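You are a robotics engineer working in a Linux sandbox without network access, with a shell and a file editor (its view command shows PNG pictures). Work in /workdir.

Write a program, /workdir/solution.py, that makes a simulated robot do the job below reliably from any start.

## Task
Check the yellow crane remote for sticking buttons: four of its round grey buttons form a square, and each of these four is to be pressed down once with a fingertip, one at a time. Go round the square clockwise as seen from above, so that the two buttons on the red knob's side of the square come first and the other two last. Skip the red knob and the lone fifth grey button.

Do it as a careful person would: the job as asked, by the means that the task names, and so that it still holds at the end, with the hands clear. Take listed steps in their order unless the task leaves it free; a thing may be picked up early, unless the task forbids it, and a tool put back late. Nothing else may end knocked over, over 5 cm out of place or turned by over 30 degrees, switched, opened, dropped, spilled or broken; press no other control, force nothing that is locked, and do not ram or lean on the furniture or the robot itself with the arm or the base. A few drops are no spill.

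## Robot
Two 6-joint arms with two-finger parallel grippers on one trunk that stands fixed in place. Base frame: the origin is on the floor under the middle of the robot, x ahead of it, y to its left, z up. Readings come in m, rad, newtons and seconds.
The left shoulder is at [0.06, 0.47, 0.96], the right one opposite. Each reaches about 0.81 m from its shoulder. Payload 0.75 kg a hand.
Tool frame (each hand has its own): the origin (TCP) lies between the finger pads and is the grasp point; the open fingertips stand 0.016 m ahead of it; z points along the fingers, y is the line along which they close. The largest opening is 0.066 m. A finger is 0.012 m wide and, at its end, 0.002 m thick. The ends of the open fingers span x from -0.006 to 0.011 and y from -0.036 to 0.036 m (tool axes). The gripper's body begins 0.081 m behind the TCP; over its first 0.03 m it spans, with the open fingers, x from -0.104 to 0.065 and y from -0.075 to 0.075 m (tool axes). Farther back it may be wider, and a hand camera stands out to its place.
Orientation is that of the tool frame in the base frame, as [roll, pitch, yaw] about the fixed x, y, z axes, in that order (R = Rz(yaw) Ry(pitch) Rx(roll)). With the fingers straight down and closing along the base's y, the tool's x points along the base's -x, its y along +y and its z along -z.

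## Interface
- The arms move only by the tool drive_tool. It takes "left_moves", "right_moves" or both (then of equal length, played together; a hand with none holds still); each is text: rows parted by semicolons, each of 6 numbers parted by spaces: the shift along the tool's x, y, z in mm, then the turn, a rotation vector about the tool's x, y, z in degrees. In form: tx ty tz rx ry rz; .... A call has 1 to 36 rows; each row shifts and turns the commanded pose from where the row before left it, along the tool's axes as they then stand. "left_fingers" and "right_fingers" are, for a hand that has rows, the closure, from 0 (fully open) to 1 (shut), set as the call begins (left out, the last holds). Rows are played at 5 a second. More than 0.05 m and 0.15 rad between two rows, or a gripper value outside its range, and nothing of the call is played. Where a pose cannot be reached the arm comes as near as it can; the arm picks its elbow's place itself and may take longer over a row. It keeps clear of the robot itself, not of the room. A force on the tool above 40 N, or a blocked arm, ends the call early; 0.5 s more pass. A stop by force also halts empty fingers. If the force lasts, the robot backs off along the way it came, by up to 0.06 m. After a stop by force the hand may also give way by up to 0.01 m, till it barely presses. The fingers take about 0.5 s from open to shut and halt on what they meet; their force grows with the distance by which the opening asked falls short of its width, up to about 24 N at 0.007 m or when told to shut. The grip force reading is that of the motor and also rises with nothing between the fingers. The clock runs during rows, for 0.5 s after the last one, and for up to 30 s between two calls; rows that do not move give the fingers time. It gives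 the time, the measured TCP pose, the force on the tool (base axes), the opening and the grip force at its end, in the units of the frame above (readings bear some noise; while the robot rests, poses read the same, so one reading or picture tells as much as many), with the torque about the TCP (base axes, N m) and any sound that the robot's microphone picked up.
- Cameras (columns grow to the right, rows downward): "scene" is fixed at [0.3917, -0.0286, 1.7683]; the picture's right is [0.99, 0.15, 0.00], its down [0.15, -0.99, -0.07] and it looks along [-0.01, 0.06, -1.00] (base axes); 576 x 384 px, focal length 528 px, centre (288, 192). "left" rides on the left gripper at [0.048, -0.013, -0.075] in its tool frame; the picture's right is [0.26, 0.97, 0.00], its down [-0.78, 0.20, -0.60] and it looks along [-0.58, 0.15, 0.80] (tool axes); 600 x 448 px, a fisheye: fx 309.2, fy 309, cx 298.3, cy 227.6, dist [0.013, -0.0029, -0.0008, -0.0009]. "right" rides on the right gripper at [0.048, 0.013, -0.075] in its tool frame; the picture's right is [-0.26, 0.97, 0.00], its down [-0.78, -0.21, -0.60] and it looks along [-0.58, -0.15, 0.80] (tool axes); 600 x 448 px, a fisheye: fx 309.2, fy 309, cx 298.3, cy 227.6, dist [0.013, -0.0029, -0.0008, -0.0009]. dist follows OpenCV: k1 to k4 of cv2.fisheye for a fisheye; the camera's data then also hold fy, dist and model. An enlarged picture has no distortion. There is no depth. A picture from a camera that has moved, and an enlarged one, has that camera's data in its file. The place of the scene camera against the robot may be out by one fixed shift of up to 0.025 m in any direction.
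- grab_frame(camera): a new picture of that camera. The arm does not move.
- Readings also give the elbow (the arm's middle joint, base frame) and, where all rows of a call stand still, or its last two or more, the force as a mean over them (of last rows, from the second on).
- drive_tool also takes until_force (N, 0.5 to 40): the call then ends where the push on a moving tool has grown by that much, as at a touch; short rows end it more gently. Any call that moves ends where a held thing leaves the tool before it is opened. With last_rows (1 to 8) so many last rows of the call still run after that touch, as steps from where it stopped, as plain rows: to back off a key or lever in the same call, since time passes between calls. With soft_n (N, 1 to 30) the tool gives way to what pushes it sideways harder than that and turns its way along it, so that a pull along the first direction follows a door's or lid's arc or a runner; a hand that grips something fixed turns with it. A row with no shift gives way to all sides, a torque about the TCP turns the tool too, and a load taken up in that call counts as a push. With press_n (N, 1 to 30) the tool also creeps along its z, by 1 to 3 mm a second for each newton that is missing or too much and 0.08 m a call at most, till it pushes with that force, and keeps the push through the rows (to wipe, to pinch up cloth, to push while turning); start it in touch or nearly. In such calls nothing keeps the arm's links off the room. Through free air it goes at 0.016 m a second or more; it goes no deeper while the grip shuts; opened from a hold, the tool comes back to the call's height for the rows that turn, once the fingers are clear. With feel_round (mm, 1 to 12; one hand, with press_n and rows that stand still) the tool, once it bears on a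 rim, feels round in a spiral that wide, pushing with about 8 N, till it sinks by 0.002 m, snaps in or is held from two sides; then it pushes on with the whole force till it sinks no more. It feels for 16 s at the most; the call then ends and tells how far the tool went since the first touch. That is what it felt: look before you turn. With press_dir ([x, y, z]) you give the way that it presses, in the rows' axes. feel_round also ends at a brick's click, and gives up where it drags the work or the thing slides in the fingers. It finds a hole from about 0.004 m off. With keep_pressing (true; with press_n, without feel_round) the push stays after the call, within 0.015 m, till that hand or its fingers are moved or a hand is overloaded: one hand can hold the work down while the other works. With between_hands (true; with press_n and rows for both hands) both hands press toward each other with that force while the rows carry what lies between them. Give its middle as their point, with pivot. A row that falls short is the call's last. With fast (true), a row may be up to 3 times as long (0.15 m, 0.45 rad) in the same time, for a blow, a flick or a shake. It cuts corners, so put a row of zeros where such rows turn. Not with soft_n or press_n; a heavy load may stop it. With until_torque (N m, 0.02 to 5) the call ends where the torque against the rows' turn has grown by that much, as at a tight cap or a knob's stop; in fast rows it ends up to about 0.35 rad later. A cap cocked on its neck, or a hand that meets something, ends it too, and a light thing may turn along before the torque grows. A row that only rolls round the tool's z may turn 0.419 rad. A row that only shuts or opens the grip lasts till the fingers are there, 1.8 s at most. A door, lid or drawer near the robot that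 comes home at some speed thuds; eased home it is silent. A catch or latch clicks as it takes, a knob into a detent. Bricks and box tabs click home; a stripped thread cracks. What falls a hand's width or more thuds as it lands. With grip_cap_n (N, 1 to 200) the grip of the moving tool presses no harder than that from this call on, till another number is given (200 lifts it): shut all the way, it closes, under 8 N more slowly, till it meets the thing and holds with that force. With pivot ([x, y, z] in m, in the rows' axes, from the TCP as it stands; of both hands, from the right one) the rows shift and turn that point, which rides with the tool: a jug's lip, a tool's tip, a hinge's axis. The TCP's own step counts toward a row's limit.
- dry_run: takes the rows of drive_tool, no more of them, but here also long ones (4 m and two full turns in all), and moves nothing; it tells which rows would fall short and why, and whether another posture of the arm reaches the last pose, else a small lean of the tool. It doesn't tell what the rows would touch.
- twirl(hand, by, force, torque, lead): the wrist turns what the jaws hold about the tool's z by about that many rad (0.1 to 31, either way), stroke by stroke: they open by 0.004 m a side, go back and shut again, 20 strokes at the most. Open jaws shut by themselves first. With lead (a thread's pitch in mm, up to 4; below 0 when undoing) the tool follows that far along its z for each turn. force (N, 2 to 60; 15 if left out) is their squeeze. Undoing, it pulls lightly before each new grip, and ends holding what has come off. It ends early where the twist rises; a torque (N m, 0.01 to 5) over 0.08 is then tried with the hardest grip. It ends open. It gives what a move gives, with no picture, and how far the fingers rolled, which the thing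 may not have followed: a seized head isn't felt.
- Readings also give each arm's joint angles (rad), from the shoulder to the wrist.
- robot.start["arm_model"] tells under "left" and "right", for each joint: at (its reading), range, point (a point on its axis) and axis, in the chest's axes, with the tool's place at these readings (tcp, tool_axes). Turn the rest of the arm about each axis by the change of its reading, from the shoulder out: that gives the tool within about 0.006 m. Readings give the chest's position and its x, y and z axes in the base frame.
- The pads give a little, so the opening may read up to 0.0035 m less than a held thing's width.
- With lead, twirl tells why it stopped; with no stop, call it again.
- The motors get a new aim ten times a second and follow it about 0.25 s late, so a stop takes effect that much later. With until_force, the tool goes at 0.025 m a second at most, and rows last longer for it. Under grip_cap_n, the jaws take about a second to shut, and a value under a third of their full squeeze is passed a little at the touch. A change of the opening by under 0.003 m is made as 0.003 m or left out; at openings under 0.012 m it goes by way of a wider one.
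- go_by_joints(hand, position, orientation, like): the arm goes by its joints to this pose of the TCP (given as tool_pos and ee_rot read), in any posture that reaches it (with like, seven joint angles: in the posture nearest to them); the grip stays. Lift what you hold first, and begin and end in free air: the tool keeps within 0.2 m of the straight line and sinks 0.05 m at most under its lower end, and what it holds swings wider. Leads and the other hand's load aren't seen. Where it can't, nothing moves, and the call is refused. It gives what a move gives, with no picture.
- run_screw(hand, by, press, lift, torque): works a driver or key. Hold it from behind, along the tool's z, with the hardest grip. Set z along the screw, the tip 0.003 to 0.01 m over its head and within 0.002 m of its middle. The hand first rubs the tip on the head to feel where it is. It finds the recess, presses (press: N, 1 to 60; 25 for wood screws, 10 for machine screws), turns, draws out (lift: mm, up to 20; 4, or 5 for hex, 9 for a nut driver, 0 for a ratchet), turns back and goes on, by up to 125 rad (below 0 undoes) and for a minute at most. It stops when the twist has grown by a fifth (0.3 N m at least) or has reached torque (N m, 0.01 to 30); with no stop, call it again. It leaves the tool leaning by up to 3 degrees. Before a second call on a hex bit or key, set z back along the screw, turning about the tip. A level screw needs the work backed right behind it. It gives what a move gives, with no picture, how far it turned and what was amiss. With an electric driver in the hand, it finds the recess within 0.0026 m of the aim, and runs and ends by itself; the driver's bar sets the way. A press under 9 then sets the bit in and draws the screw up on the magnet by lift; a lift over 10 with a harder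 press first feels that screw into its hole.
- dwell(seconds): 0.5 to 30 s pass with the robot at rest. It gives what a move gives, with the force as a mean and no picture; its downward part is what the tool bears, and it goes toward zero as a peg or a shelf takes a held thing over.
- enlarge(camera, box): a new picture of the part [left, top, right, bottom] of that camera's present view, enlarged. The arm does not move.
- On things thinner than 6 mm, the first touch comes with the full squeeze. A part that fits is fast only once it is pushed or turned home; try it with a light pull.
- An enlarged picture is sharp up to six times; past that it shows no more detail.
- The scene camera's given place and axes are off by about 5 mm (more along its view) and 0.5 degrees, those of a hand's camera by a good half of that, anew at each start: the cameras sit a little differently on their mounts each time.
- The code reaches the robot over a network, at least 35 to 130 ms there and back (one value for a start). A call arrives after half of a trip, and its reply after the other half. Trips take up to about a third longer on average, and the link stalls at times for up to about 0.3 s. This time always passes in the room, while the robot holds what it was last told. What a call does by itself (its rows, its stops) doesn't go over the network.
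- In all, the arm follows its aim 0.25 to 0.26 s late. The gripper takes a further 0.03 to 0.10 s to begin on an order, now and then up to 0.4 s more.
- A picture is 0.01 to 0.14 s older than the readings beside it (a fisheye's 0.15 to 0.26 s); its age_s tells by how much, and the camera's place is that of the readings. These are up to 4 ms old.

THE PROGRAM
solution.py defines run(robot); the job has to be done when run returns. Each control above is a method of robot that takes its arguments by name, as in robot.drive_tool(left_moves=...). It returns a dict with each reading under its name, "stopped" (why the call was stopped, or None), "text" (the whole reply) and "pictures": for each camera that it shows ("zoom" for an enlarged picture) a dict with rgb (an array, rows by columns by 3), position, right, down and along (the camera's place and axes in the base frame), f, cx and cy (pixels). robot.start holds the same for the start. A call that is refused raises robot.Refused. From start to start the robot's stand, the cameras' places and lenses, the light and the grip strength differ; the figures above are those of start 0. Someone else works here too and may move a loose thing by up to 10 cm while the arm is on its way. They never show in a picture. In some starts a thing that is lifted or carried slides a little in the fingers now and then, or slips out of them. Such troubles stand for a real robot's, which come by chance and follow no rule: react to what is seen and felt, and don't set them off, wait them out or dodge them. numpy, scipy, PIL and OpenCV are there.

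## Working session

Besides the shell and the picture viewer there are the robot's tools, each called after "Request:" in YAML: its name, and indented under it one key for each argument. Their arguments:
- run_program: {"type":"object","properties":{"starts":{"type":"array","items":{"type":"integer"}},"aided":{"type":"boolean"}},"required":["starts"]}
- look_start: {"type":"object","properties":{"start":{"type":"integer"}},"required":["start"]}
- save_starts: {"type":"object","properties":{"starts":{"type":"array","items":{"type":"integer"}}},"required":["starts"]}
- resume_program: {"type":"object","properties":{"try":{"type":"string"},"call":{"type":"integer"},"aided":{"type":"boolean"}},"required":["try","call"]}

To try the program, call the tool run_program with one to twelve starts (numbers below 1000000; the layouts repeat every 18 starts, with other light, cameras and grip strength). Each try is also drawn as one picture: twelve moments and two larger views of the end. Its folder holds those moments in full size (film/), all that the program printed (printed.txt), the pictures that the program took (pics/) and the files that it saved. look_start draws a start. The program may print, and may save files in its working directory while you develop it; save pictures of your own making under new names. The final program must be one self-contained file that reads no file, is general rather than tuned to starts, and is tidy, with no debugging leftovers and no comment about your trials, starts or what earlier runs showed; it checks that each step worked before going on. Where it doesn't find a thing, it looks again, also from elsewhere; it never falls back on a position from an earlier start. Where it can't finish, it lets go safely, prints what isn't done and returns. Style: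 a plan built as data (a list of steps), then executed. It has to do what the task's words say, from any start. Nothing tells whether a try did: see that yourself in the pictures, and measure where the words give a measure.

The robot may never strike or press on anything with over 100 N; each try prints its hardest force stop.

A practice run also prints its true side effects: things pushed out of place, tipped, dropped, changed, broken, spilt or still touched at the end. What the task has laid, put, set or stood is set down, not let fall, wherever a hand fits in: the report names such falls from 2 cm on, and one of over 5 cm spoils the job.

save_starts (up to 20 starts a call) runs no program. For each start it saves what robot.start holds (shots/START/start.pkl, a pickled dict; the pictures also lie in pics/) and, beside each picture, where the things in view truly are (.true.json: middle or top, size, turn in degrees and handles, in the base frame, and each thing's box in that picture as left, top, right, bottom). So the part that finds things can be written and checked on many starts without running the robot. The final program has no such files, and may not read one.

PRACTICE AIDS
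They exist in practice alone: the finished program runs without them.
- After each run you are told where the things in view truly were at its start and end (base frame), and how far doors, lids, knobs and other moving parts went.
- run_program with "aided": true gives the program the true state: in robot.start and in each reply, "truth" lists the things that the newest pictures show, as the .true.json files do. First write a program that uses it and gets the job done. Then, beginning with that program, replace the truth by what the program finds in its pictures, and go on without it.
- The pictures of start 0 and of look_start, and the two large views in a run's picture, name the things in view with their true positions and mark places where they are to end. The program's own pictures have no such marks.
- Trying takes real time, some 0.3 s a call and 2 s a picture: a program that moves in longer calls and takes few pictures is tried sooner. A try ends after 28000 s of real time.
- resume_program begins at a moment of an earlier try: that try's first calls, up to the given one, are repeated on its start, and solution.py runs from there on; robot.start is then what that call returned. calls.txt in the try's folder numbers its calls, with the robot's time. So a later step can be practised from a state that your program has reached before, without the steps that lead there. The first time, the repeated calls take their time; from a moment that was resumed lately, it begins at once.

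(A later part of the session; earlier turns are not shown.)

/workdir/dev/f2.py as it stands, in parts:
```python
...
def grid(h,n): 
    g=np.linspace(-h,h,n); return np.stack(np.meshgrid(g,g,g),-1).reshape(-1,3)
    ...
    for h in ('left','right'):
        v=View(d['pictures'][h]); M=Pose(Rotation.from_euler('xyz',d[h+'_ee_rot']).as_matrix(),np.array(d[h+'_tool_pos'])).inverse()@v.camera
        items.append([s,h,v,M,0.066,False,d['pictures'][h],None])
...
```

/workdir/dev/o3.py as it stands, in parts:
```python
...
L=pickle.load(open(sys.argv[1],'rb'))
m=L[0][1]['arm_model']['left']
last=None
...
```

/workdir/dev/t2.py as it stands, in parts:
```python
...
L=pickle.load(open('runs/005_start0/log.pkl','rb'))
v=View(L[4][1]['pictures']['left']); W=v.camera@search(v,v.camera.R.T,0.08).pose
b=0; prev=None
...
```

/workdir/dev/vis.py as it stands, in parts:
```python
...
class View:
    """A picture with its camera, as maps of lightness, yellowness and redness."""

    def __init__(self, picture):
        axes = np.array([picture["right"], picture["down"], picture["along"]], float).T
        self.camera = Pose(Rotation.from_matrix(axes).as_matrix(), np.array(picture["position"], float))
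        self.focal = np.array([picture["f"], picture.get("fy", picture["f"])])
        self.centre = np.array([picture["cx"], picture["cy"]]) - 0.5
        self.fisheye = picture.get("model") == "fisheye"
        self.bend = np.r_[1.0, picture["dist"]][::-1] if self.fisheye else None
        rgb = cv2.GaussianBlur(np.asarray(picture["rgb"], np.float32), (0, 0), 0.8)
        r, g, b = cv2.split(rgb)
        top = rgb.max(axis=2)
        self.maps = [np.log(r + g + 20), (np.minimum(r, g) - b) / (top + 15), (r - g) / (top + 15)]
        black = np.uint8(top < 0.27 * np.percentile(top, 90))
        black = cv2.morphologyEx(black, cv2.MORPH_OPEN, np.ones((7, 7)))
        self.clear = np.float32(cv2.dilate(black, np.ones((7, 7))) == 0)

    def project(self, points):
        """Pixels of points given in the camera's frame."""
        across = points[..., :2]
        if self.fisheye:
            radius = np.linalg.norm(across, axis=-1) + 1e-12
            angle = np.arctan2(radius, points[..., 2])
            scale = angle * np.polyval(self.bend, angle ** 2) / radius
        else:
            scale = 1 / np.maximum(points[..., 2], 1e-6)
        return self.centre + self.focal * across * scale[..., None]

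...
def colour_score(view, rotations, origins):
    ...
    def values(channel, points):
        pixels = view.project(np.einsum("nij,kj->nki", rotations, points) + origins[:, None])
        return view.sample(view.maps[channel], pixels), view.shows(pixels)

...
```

```bash
cd /workdir; cat > solution.py <<'EOF'
"""Press the four buttons that form a square on the yellow crane remote, clockwise, once each.

The scene camera shows roughly where the remote lies. From there on one hand works by its own
camera, which sees the shut fingertips, the remote and how far a button has gone down.
"""
from collections import namedtuple

import cv2
import numpy as np
from scipy.spatial.transform import Rotation

UP = np.array([0.0, 0.0, 1.0])

# The remote's shape (m) in its own frame: the origin is the middle of the square at the height
# of the buttons' rims, x points away from the red knob and z up. The square's four buttons are
# listed clockwise as seen from above, the two by the knob first; the lone one comes last.
BUTTONS = np.array([[-0.0225, -0.015, 0], [-0.0225, 0.015, 0], [0.0225, 0.015, 0],
                    [0.0225, -0.015, 0], [0.0675, 0, 0]])
SQUARE = range(4)
BUTTON_RADIUS, BUTTON_TRAVEL = 0.0108, 0.004
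KNOB, KNOB_RADIUS, KNOB_HEIGHT = np.array([-0.0688, 0.0, 0.012]), 0.0141, 0.0085
PLATE_X, PLATE_Y, PLATE_Z, PLATE_HEIGHT = (-0.0517, 0.0952), 0.0276, -0.0073, 0.0006

# A finger's edges (m) in the tool frame when shut. TIP is the corner that presses.
TIP = np.array([0.009, 0.0, 0.016])
FINGER_BACK = (TIP + [0.0036, 0.0103, -0.018], TIP + [0.0, 0.0025, 0.0])
FINGER_END = (TIP, TIP + [-0.0095, 0.0, 0.0])
FINGER_PAD = (FINGER_END[1], FINGER_END[1] + [-0.0022, 0.0, -0.012])

# Heights of the fingertip over the buttons (m).
SURVEY_HEIGHTS = (0.09, 0.13)
CRUISE = 0.055          # leaves room for the sag of an arm that moves toward its shoulder
HOVER = 0.022
NEAR = 0.009
TOUCH = 0.002

GIVE = 0.004            # how far the soft arm yields to a button's spring
RUN_IN = 0.014          # a last stretch away from the shoulder takes the sag out of the arm
LEANS = np.radians(np.arange(25, 53))
TRIES = 5

LIGHT, YELLOW, RED = range(3)
KNOB_PART, PLATE_PART = len(BUTTONS), len(BUTTONS) + 1


class Lost(Exception):
    """The remote or the hand is not where it was thought to be: look again."""


class Unfinished(Exception):
    """The job cannot go on."""


# ---------------------------------------------------------------- geometry

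class Pose(namedtuple("Pose", "R p")):
    """A frame's axes and origin in its parent frame; called, it carries points to the parent."""

    def __call__(self, points):
        return np.asarray(points) @ self.R.T + self.p

    def __matmul__(self, other):
        return Pose(self.R @ other.R, self(other.p))

    def inverse(self):
        return Pose(self.R.T, -self.p @ self.R)

    def shifted(self, shift):
        return Pose(self.R, self.p + shift)


def turn(vector):
    return Rotation.from_rotvec(vector).as_matrix()


def unit(vectors):
    return vectors / np.linalg.norm(vectors, axis=-1, keepdims=True)


def ring(count):
    angles = np.arange(count) * 2 * np.pi / count
    return np.c_[np.cos(angles), np.sin(angles), np.zeros(count)]


def leaning(forward, lean):
    """Tool axes with the fingers pointing down and, by the angle lean, forward."""
    across = np.cross(UP, forward)
    along = np.sin(lean) * forward - np.cos(lean) * UP
    return np.c_[np.cross(across, along), across, along]


# ---------------------------------------------------------------- seeing

class View:
    """A picture with its camera, as maps of lightness, yellowness and redness."""

    def __init__(self, picture):
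        axes = np.array([picture["right"], picture["down"], picture["along"]], float).T
        self.camera = Pose(Rotation.from_matrix(axes).as_matrix(), np.array(picture["position"], float))
        self.focal = np.array([picture["f"], picture.get("fy", picture["f"])])
        self.centre = np.array([picture["cx"], picture["cy"]]) - 0.5
        self.fisheye = picture.get("model") == "fisheye"
        self.bend = np.r_[1.0, picture["dist"]][::-1] if self.fisheye else None
        rgb = cv2.GaussianBlur(np.asarray(picture["rgb"], np.float32), (0, 0), 0.8)
        r, g, b = cv2.split(rgb)
        top = rgb.max(axis=2)
        self.maps = [np.log(r + g + 20), (np.minimum(r, g) - b) / (top + 15), (r - g) / (top + 15)]
        black = np.uint8(top < 0.27 * np.percentile(top, 90))
        black = cv2.morphologyEx(black, cv2.MORPH_OPEN, np.ones((7, 7)))
        self.clear = np.float32(cv2.dilate(black, np.ones((7, 7))) == 0)

    def project(self, points):
        """Pixels of points given in the camera's frame."""
        across = points[..., :2]
        if self.fisheye:
            radius = np.linalg.norm(across, axis=-1) + 1e-12
            angle = np.arctan2(radius, points[..., 2])
            scale = angle * np.polyval(self.bend, angle ** 2) / radius
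        else:
            scale = 1 / np.maximum(points[..., 2], 1e-3)
        return self.centre + self.focal * across * scale[..., None]

    def rays(self, pixels):
        """Unit directions of pixels in the camera's frame."""
        across = (pixels - self.centre) / self.focal
        if not self.fisheye:
            return unit(np.c_[across, np.ones(len(across))])
        angle = radius = np.linalg.norm(across, axis=1, keepdims=True) + 1e-12
        for _ in range(5):
            angle = radius / np.polyval(self.bend, angle ** 2)
        return np.c_[across / radius * np.sin(angle), np.cos(angle)]

    def sample(self, channel, pixels):
        """A map's values at a two-dimensional array of pixels."""
        return cv2.remap(self.maps[channel], np.float32(pixels), None, cv2.INTER_LINEAR)

    def shows(self, pixels):
        """Which of these pixels lie in the picture and off the robot's black parts."""
        return cv2.remap(self.clear, np.float32(pixels), None, cv2.INTER_LINEAR) > 0.99


Outline = namedtuple("Outline", "points normals wall channel sign part")
Edges = namedtuple("Edges", "points normals pixels visible strong")


def remote_outline():
    """Points on the rims of buttons, knob and plate, with the wall under each and its colour step."""
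    parts = []

    def add(points, normals, *traits):
        parts.append((points, normals, *(np.full(len(points), trait) for trait in traits)))

    for number, button in enumerate(BUTTONS):
        add(button + BUTTON_RADIUS * ring(40), ring(40), 0.0, LIGHT, -1, number)
    add(KNOB + KNOB_RADIUS * ring(40), ring(40), KNOB_HEIGHT, RED, -1, KNOB_PART)
    corners = np.c_[np.array(PLATE_X)[[0, 1, 1, 0]], PLATE_Y * np.array([-1, -1, 1, 1]), [PLATE_Z] * 4]
    for start, end in zip(corners, np.roll(corners, -1, axis=0)):
        points = np.linspace(start, end, int(np.linalg.norm(end - start) / 0.003))[1:-1]
        normals = np.tile(np.cross(unit(end - start), UP), (len(points), 1))
        add(points, normals, PLATE_HEIGHT, YELLOW, 1, PLATE_PART)
    return Outline(*(np.concatenate(column) for column in zip(*parts)))


OUTLINE = remote_outline()


class Fit(namedtuple("Fit", "pose hits visible")):
    """The remote's pose in a camera's frame and, by part, its outline points: matched, in view."""

    def is_sound(self):
        in_view = self.visible[:PLATE_PART] >= 12
        shares = (self.hits / np.maximum(self.visible, 1))[:PLATE_PART][in_view]
        return (len(shares) >= 3 and shares.mean() > 0.6 and shares.min() > 0.15
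                and self.hits[PLATE_PART] > max(25, 0.45 * self.visible[PLATE_PART]))


def match_edges(view, pose, reach, skip):
    """Pair the outline's points with colour steps that lie within reach pixels of them."""
    facing = np.sum(unit(pose.inverse().p - OUTLINE.points) * OUTLINE.normals, axis=1)
    points = OUTLINE.points - np.outer((facing > 0) * OUTLINE.wall, UP)
    pixels = view.project(pose(points))
    tangents = view.project(pose(points + 1e-4 * np.cross(UP, OUTLINE.normals))) - pixels
    normals = unit(np.c_[-tangents[:, 1], tangents[:, 0]])
    offsets = np.arange(-reach - 1, reach + 1.01, 0.5)
    lines = pixels[:, None] + offsets[None, :, None] * normals[:, None]
    profiles = np.choose(OUTLINE.channel[:, None], [view.sample(c, lines) for c in (LIGHT, YELLOW, RED)])
    shown = view.shows(lines)
    steps = (profiles[:, 4:] - profiles[:, :-4]) * OUTLINE.sign[:, None] * (shown[:, 4:] & shown[:, :-4])
    offsets = offsets[2:-2]
    best = np.argmax(steps * np.exp(-0.5 * (offsets / reach) ** 2), axis=1)
    before, peak, after = (steps[np.arange(len(best)), np.clip(best + k, 0, len(offsets) - 1)]
                           for k in (-1, 0, 1))
    fraction = np.clip(0.5 * (after - before) / np.maximum(2 * peak - before - after, 1e-6), -1, 1)
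    pixels = pixels + (offsets[best] + 0.5 * fraction)[:, None] * normals
    middle = shown.shape[1] // 2
    visible = shown[:, middle - 3:middle + 4].all(axis=1) & (OUTLINE.part != skip)
    visible &= (OUTLINE.channel != LIGHT) | (facing < 0.15)  # a button's near wall blurs its rim
    return Edges(points, normals, pixels, visible, visible & (peak > 0.04))


def refine(view, guess, tilt_doubt, reaches=(12, 8, 6, 4, 3, 2, 2), skip=None):
    """Fit the remote's pose in the camera's frame to the picture's edges, leaving out part skip."""
    def moved(change):
        return guess @ Pose(turn(change[:3]), change[3:])

    def misses(change, edges):
        return np.sum((view.project(moved(change)(edges.points)) - edges.pixels) * edges.normals, axis=1)

    stiffness = 1 / np.array([tilt_doubt, tilt_doubt, 0.1, 0.02, 0.02, 0.02]) ** 2
    change = np.zeros(6)
    for reach in reaches:
        edges = match_edges(view, moved(change), reach, skip)
        for _ in range(4):
            miss = misses(change, edges)
            slopes = np.array([(misses(change + 1e-6 * e, edges) - miss) / 1e-6 for e in np.eye(6)])
            weighted = slopes * edges.strong / (1 + (miss / (0.3 * reach)) ** 2) / reach
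            change = change - np.linalg.solve(weighted @ slopes.T + np.diag(stiffness),
                                              weighted @ miss + stiffness * change)
    hit = edges.strong & (np.abs(misses(change, edges)) < 1.2)
    counts = (np.bincount(OUTLINE.part[chosen], minlength=PLATE_PART + 1) for chosen in (hit, edges.visible))
    return Fit(moved(change), *counts)


def colour_scores(view, rotations, origins):
    """How well each of many poses puts light buttons on a grey plate inside a yellow rim."""
    def contrast(channel, high, low):
        a, b = (view.project(np.einsum("nij,kj->nki", rotations, points) + origins[:, None])
                for points in (high, low))
        steps = np.clip((view.sample(channel, a) - view.sample(channel, b)) / 0.3, -1, 1)
        return np.mean(steps * (view.shows(a) & view.shows(b)), axis=1)

    rim, outward = (column[OUTLINE.part == PLATE_PART][::2] for column in OUTLINE[:2])
    discs, spokes = np.repeat(BUTTONS, 10, axis=0), np.tile(ring(10), (len(BUTTONS), 1)) * BUTTON_RADIUS
    return (contrast(YELLOW, rim + 0.004 * outward, rim - 0.006 * outward)
            + contrast(LIGHT, discs + 0.7 * spokes, discs + 1.3 * spokes))


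def search(view):
    """The remote's pose in the base frame, or None. Each red blob is tried as its knob."""
    _, labels, stats, _ = cv2.connectedComponentsWithStats(np.uint8(view.maps[RED] > 0.38))
    areas = stats[:, cv2.CC_STAT_AREA]
    yaws, scales = (grid.ravel() for grid in np.meshgrid(np.radians(np.arange(0, 360, 2.5)),
                                                         np.geomspace(0.8, 1.25, 15)))
    rotations = view.camera.R.T @ turn(np.outer(yaws, UP))
    guesses = []
    for blob in [b for b in 1 + np.argsort(-areas[1:])[:8] if areas[b] >= 60]:
        rays = view.rays(np.argwhere(labels == blob)[:, ::-1])
        distance = 0.5 * KNOB_RADIUS / np.sqrt(np.linalg.eigvalsh(np.cov(rays.T))[-1])
        origins = np.outer(scales * distance, rays.mean(axis=0)) - rotations @ (KNOB - UP * KNOB_HEIGHT / 2)
        scores = colour_scores(view, rotations, origins)
        guesses += [(scores[k], Pose(rotations[k], origins[k])) for k in np.argsort(-scores)[:6]]
    guesses.sort(key=lambda guess: -guess[0])
    fits = [refine(view, pose, 0.08 if view.fisheye else 0.01) for score, pose in guesses[:6] if score > 0.4]
    fits = [fit for fit in fits if fit.is_sound()]
    return view.camera @ max(fits, key=lambda fit: fit.hits.sum()).pose if fits else None


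def button_face(view, pose, button, depth=0.0):
    """A button's top as if seen from above when it is that far down: its detail, and where it shows."""
    x, y = np.meshgrid(*[np.linspace(-1.3, 1.3, 57) * BUTTON_RADIUS] * 2)
    pixels = view.project(pose(BUTTONS[button] + np.dstack([x, y, np.full_like(x, -depth)])))
    light, shown = view.sample(LIGHT, pixels), np.float32(view.shows(pixels))
    smooth = cv2.GaussianBlur(light * shown, (0, 0), 3) / (cv2.GaussianBlur(shown, (0, 0), 3) + 1e-6)
    return light - smooth, (shown > 0) & (np.hypot(x, y) < 1.1 * BUTTON_RADIUS)


def button_depth(view, pose, button, resting_face):
    """How far down a button is, by where its face as seen at rest matches; None if it doesn't."""
    depths, likeness = np.arange(-0.002, BUTTON_TRAVEL + 0.002, 0.0001), []
    for depth in depths:
        detail, shown = button_face(view, pose, button, depth)
        both = shown & resting_face[1]
        a, b = detail[both], resting_face[0][both]
        likeness.append(a @ b / np.sqrt((a @ a) * (b @ b) + 1e-9) if both.sum() > 200 else 0.0)
    return depths[np.argmax(likeness)] if max(likeness) > 0.4 else None


def finger_contrasts(view, gap, mount, shifts, width):
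    """For each edge of the fingers and each shift of them: how much darker it is inside the edge."""
    to_camera = mount.inverse()
    for start, end in [FINGER_BACK, FINGER_END, FINGER_PAD] if gap > 0.01 else [FINGER_BACK]:
        for side in (-1, 1):
            points = (np.linspace(start, end, 14)[1:-1] + [0, gap / 2, 0]) * [1, side, 1]
            tangents = np.gradient(view.project(to_camera(points)), axis=0) * side
            step = width * unit(np.c_[-tangents[:, 1], tangents[:, 0]])
            pixels = view.project(to_camera(points + shifts[:, None]))
            contrast = view.sample(LIGHT, pixels + step) - view.sample(LIGHT, pixels - step)
            yield np.clip(contrast / 0.5, -1, 1).mean(axis=1)


def find_tip(shots, mount):
    """The fingertip in the camera's frame, from (view, finger gap) pairs; None if they are unclear."""
    shift = np.zeros(3)
    for span, count, width in ((0.015, 25, 2.5), (0.002, 15, 1.0)):
        shifts = shift + np.stack(np.meshgrid(*[np.linspace(-span, span, count)] * 3), axis=-1).reshape(-1, 3)
        contrasts = np.array([c for shot in shots for c in finger_contrasts(*shot, mount, shifts, width)])
        best = np.argmax(contrasts.mean(axis=0))
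        shift = shifts[best]
    return mount.inverse()(TIP + shift) if contrasts[:, best].min() > 0.25 else None


# ---------------------------------------------------------------- moving

class Hand:
    """One arm with its camera. It keeps track of the pose it was last told to take."""

    def __init__(self, robot, side):
        self.robot, self.side, self.reply = robot, side, robot.start
        self.aim = self.pose()
        self.rest = self.aim.shifted([0.0, np.copysign(0.12, self.aim.p[1]), 0.03])
        self.mount = self.aim.inverse() @ View(robot.start["pictures"][side]).camera
        self.tip = None
        model = robot.start["arm_model"][side]
        shoulder, elbow, wrist = (np.array(model["point"][joint]) for joint in (1, 3, 5))
        self.shoulder = shoulder @ np.array(robot.start["chest axes"]) + robot.start["chest position"]
        self.reach = np.linalg.norm(elbow - shoulder) + np.linalg.norm(wrist - elbow)
        self.wrist = np.array([0.0, 0.0, -np.linalg.norm(model["tcp"] - wrist)])

    def reading(self, name):
        return self.reply[f"{self.side}_{name}"]

    def pose(self):
        return Pose(Rotation.from_euler("xyz", self.reading("ee_rot")).as_matrix(),
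                    np.array(self.reading("tool_pos")))

    def forward(self, point):
        """The level direction from the shoulder to a point."""
        return unit((point - self.shoulder) * [1, 1, 0])

    def stretch(self, axes, points):
        """The share of the arm's length that it takes to put the fingertip on all these points."""
        wrists = points + axes @ (self.wrist - TIP)
        return np.linalg.norm(wrists - self.shoulder, axis=1).max() / self.reach

    def move(self, *goals, step=0.025, closure=None):
        """Go in straight lines through these poses, halting at each."""
        rows, pose = [], self.aim
        for goal in goals:
            rotation = Rotation.from_matrix(pose.R.T @ goal.R).as_rotvec()
            count = 1 + int(max(np.linalg.norm(goal.p - pose.p) / step, np.linalg.norm(rotation) / 0.12))
            for k in range(count):
                shift = (goal.p - pose.p) @ pose.R @ turn(rotation * k / count)
                rows.append(np.r_[1000 * shift, np.degrees(rotation)] / count)
            rows.append(np.zeros(6))
            pose = goal
        orders = {}
        if closure is not None:
            orders[f"{self.side}_fingers"] = closure
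            rows += [np.zeros(6)] * 3
        for first in range(0, len(rows), 36):
            orders[f"{self.side}_moves"] = "; ".join(" ".join(f"{value:.3f}" for value in row)
                                                     for row in rows[first:first + 36])
            self.reply = self.robot.drive_tool(**orders)
            if self.reply["stopped"]:
                self.aim = self.pose()
                raise Lost(f"the {self.side} arm was stopped: {self.reply['stopped']}")
        self.aim = pose
        if np.linalg.norm(self.pose().p - pose.p) > 0.05:
            self.aim = self.pose()
            raise Lost(f"the {self.side} arm fell short")

    def rise(self, height):
        """The aim, raised straight up so that the fingertip is at least that high."""
        return self.aim.shifted(UP * max(0.0, height - self.aim(TIP)[2]))

    def park(self):
        if np.linalg.norm(self.aim.p - self.rest.p) > 0.001:
            self.move(self.rise(min(self.aim(TIP)[2] + 0.05, self.rest(TIP)[2])), self.rest)

    def look(self):
        return View(self.robot.grab_frame(camera=self.side)["pictures"][self.side])

    def shut_and_find_tip(self):
        """Shut the fingers. Seeing them open and shut tells where their tip is to the camera."""
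        if self.reading("finger_gap") < 0.06:
            self.move(self.aim, closure=0.0)
        shots = [(self.look(), self.reading("finger_gap"))]
        self.move(self.aim, closure=1.0)
        if self.reading("finger_gap") > 0.003:
            raise Lost("the fingers did not shut")
        self.tip = find_tip(shots + [(self.look(), 0.0)], self.mount)


# ---------------------------------------------------------------- the job

class Job:
    """The steps of the plan and what they have found out."""

    def __init__(self, robot):
        self.robot = robot
        self.hands = [Hand(robot, side) for side in ("left", "right")]
        self.hand = None                # the hand that presses
        self.axes = None                # its tool's orientation
        self.remote = None              # the remote's pose in the base frame, as last seen
        self.correction = np.zeros(3)   # what is added to the aim to land the tip on a button
        self.faces = {}                 # each button as seen at rest

    def views(self):
        """Pictures in which to seek the remote, from more and more places."""
        yield View(self.robot.grab_frame(camera="scene")["pictures"]["scene"])
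        self.clear_hands()
        yield View(self.robot.grab_frame(camera="scene")["pictures"]["scene"])
        for hand in self.hands:
            side = np.sign(hand.shoulder[1])
            for bearing in np.radians([45, 20]):
                forward = np.array([np.cos(bearing), -side * np.sin(bearing), 0.0])
                place = (hand.shoulder + 0.42 * forward) * [1, 1, 0] + hand.rest.p * UP
                hand.move(Pose(leaning(forward, LEANS[0] / 2), place), closure=1.0)
                yield hand.look()
            hand.park()

    def find_remote(self):
        for view in self.views():
            self.remote = search(view)
            if self.remote is not None:
                return
        raise Unfinished("no camera shows the remote")

    def choose_posture(self):
        """Take the hand that reaches all four buttons with the least lean and its elbow still bent."""
        points = self.remote(BUTTONS[SQUARE]) + CRUISE * UP
        for limit, leans in ((0.945, LEANS[LEANS < np.radians(42)]), (0.965, LEANS), (0.99, LEANS)):
            for lean in leans:
                for hand in self.hands:
                    axes = leaning(hand.forward(self.remote.p), lean)
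                    if hand.stretch(axes, points) < limit:
                        self.hand, self.axes = hand, axes
                        return
        raise Unfinished("the remote is out of reach")

    def over(self, point, height):
        """The tool's pose that puts the fingertip that high over a point."""
        tip = TIP if self.hand.tip is None else self.hand.mount(self.hand.tip)
        return Pose(self.axes, point + height * UP - self.axes @ tip)

    def survey(self):
        """Bring a hand near enough to see its own fingertip and the whole remote."""
        self.choose_posture()
        hand, forward = self.hand, self.hand.forward(self.remote.p)
        for other in self.hands:
            if other is not hand:
                other.park()
        sight = self.axes @ (TIP - hand.mount.p)
        slope = np.tan(np.arctan2(sight @ forward, -sight[2]) - np.radians(14))
        for height in SURVEY_HEIGHTS:
            back = (height - sight[2]) * slope - sight @ forward
            goal = self.over(self.remote.p - back * forward, height)
            hand.move(hand.rise(goal(TIP)[2]), goal)
            if hand.tip is None:
                hand.shut_and_find_tip()
            seen = search(hand.look())
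            if seen is not None and hand.tip is not None:
                self.remote, self.correction = seen, np.zeros(3)
                self.choose_posture()
                if self.hand is not hand:
                    self.survey()
                return
        raise Lost("the hand's camera does not show the remote and the fingertip")

    def watch(self):
        """Take a picture and follow the remote in it. Gives the view and the remote's pose there."""
        view = self.hand.look()
        fit = refine(view, view.camera.inverse() @ self.remote, 0.02)
        if not fit.is_sound():
            raise Lost("the remote is not where it was")
        self.remote = view.camera @ fit.pose
        return view, fit.pose

    def miss(self, pose, button):
        """Where the fingertip is from a button's middle, in the remote's axes."""
        return pose.inverse()(self.hand.tip) - BUTTONS[button]

    def line_up(self, button):
        """Bring the fingertip just over a button's middle. Gives its height over it."""
        hand = self.hand
        for attempt in range(TRIES):
            allowed = 0.003 + 0.0005 * attempt
            point = self.remote(BUTTONS[button]) + self.correction
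            hand.move(hand.rise(point[2] + CRUISE), self.over(point - RUN_IN * hand.forward(point), CRUISE),
                      self.over(point, HOVER + 0.015), self.over(point, HOVER))
            view, pose = self.watch()
            miss = self.miss(pose, button)
            if np.hypot(*miss[:2]) < allowed:
                hand.move(hand.aim.shifted(-UP * (miss[2] - NEAR)), step=0.006)
                view, pose = self.watch_closely(button)
                miss = self.miss(pose, button)
                if np.hypot(*miss[:2]) < allowed + 0.0015:
                    self.faces[button] = button_face(view, pose, button)
                    return miss[2]
            self.correction -= 0.7 * self.remote.R @ (miss * [1, 1, 0])
        raise Lost("the fingertip does not settle over the button")

    def watch_closely(self, button):
        """Like watch, for when the fingers hide much of the remote and the button may be down."""
        view = self.hand.look()
        fit = refine(view, view.camera.inverse() @ self.remote, 0.005, (8, 6, 4, 3, 2, 2), skip=button)
        if fit.hits.sum() < max(40, 0.5 * fit.visible.sum()):
            raise Lost("the remote is not where it was")
        self.remote = view.camera @ fit.pose
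        return view, fit.pose

    def press(self, button):
        """Push a button to its stop in one downward stroke, then lift straight off it."""
        hand = self.hand
        stroke = self.line_up(button) - TOUCH + BUTTON_TRAVEL + GIVE
        depth, clicked, trouble = 0.0, False, Unfinished("the button does not go down")
        try:
            for _ in range(TRIES):
                hand.move(hand.aim.shifted(-UP * stroke), step=0.003)
                clicked = clicked or "click" in str(hand.reply.get("heard"))
                view, pose = self.watch_closely(button)
                depth = button_depth(view, pose, button, self.faces[button])
                if depth is None:
                    depth = TOUCH - self.miss(pose, button)[2]
                if depth > 0.92 * BUTTON_TRAVEL:
                    break
                stroke = min(BUTTON_TRAVEL - depth + 0.002, 0.005)
        except Lost as reason:
            trouble = reason
        hand.move(hand.rise(self.remote.p[2] + HOVER + 0.005), step=0.01)
        if not clicked and depth < 0.6 * BUTTON_TRAVEL:
            raise trouble
        print(f"Button {button + 1} went {1000 * depth:.1f} mm down" + (" and clicked." if clicked else "."))

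    def check_return(self, button):
        depth = button_depth(*self.watch(), button, self.faces[button])
        if depth is None:
            print(f"Button {button + 1} cannot be seen well enough to tell whether it came back up.")
        else:
            print(f"Button {button + 1} " + ("came back up." if depth < 0.3 * BUTTON_TRAVEL else "sticks."))

    def clear_hands(self):
        for hand in self.hands:
            hand.park()

    def carry_out(self, action, *arguments):
        """Do one step; whenever the remote is lost on the way, find it anew and do the step again."""
        for attempt in range(TRIES):
            try:
                if attempt and action not in (Job.find_remote, Job.clear_hands):
                    self.find_remote()
                    if action is not Job.survey:
                        self.survey()
                return action(self, *arguments)
            except Lost as reason:
                print(f"Looking again: {reason}.")
        raise Unfinished("it failed again and again")


def make_plan():
    """The job as a list of steps: title, action and its arguments."""
    plan = [("find the remote", Job.find_remote), ("bring a hand near it", Job.survey)]
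    for button in SQUARE:
        plan += [(f"press button {button + 1}", Job.press, button),
                 (f"see that button {button + 1} comes back up", Job.check_return, button)]
    return plan + [("take the hands clear", Job.clear_hands)]


def run(robot):
    job, plan = Job(robot), make_plan()
    for index, (title, *step) in enumerate(plan):
        try:
            job.carry_out(*step)
        except (Unfinished, robot.Refused) as reason:
            print(f"Could not {title}: {reason}. Not done: {'; '.join(rest[0] for rest in plan[index:])}.")
            try:
                job.carry_out(Job.clear_hands)
            except (Unfinished, robot.Refused) as reason:
                print(f"The hands could not be taken clear: {reason}.")
            return
    print("Each of the four buttons was pressed once, clockwise.")
EOF
cat > dev/t3.py <<'EOF'
import sys,pickle,json,time; sys.path.insert(0,'.')
from solution import *
np.set_printoptions(precision=1, suppress=True, linewidth=200)
for s in map(int,sys.argv[1:]):
    d=pickle.load(open(f'shots/{s}/start.pkl','rb'))
    T={x['name']:x for x in json.load(open(f'shots/{s}/pics/000_scene.true.json'))['things']}
    c=np.mean([T['crane remote %s button'%n]['handles'][0] for n in ('up','down','left','right')],0)
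    p=d['pictures']['scene']; v=View(p); W=search(v)
    if W is None: print(s,'NONE'); continue
    P=v.camera.inverse()@W; fit=refine(v,P,0.01,(2,))
    q=dict(p); im=p['rgb'].copy(); x0,y0,x1,y1=T['crane remote']['box']; im[y0:y1,x0:x1]=im[y0:y1,x0:x1].mean(2,keepdims=True); q['rgb']=im
    out=[]
    for h in ('left','right'):
        Wh=search(View(d['pictures'][h])); out.append(None if Wh is None else (Wh.p-c)*1000)
    print(s,(W.p-c)*1000,np.degrees(Rotation.from_matrix(W.R).as_euler('xyz')),fit.hits,fit.visible,'%.2f'%colour_scores(v,P.R[None],P.p[None])[0],'neg',search(View(q)),out)
EOF
python3 dev/t3.py $(seq 0 17)
```

```text
0 [-20.    2.6   1.4] [ 0.  -0.  27.9] [ 40  40  40  40  32  31 124] [ 40  40  40  40  32  40 124] 1.63 neg None [None, None]
1 [10.4 13.2 14. ] [ 0.1  0.1 28.1] [ 40  40  40  40  39  30 124] [ 40  40  40  40  40  40 124] 1.73 neg None [array([ 7.7,  7.7, -5.2]), None]
2 [22.3  1.9  0.2] [-0.   0.1 28.5] [ 35  33  40  40  40  30 106] [ 35  33  40  40  40  40 106] 1.58 neg None [None, array([ 2.8, 13.6, 13.9])]
3 [ 2.9 -7.1  9.2] [ 0.1  0.1 28.4] [ 40  40  39  40  40  30 124] [ 40  40  40  40  40  40 124] 1.71 neg None [None, None]
4 [-11.  -20.5  15.9] [-0.1  0.1 27.8] [ 40  40  40  40  40  29 124] [ 40  40  40  40  40  40 124] 1.72 neg None [None, None]
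5 [18.5 -8.5  1.4] [ 0.1 -0.1 28.1] [ 20  26  25  19  24  38 111] [ 25  26  25  25  24  40 116] 1.68 neg None [None, array([ -5.4,   6.8, -10. ])]
6 [ 12.8 -20.2   2.2] [ 0.  -0.2 27.9] [ 22  25  25  23  24  40 114] [ 25  25  25  25  24  40 121] 1.60 neg None [None, array([ 3.3, -7.9,  3.5])]
7 [ -5.2 -18.5  -3.2] [-0.1  0.1 27.8] [ 40  40  40  40  40  28 124] [ 40  40  40  40  40  40 124] 1.75 neg None [None, None]
8 [13.5  6.6  8.6] [ 0.1 -0.  28.1] [ 40  40  40  40  38  29 124] [ 40  40  40  40  38  40 124] 1.79 neg None [None, None]
9 [  2.5 -11.    7.2] [-0.   0.1 27.9] [ 40  40  40  40  40  28 124] [ 40  40  40  40  40  40 124] 1.78 neg None [None, None]
10 [10.9  6.6  9.8] [-0.1  0.1 28.3] [ 27  30  33  26  33  29 124] [ 29  30  33  30  33  40 124] 1.72 neg None [None, None]
11 [ 8.3 -1.5  0.3] [-0.  -0.2 27.8] [ 26  26  26  25  25  37 113] [ 26  26  26  25  25  40 119] 1.65 neg None [None, None]
12 [-13.5 -16.1   1.3] [-0.   0.1 28.4] [ 40  40  40  40  40  26 124] [ 40  40  40  40  40  40 124] 1.84 neg None [None, None]
13 [15.1  6.9  7.1] [ 0.  -0.3 27.7] [ 32  34  30  30  28  35 117] [ 32  34  30  30  28  40 120] 1.67 neg None [None, array([  6.5,  -8.9, -12.6])]
14 [ -4.2 -12.2  14.8] [ 0.1  0.2 27.9] [ 29  29  33  30  37  26 124] [ 29  29  33  31  37  40 124] 1.83 neg None [None, None]
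15 [-11.1 -12.6   3.1] [-0.   0.3 27.7] [ 30  30  34  34  40  29 124] [ 30  30  34  34  40  40 124] 1.80 neg None [array([684.4,  58.6, -68.2]), None]
16 [-14.6   6.2  11.8] [-0.1  0.2 28. ] [ 32  30  31  38  40  29 124] [ 32  30  32  38  40  40 124] 1.86 neg None [None, array([ -2.5, -13.5,  -9.9])]
17 [15.8 10.3  5.8] [ 0.  -0.2 27.5] [ 29  31  28  27  27  34 112] [ 29  31  28  27  27  40 116] 1.62 neg None [None, None]
```

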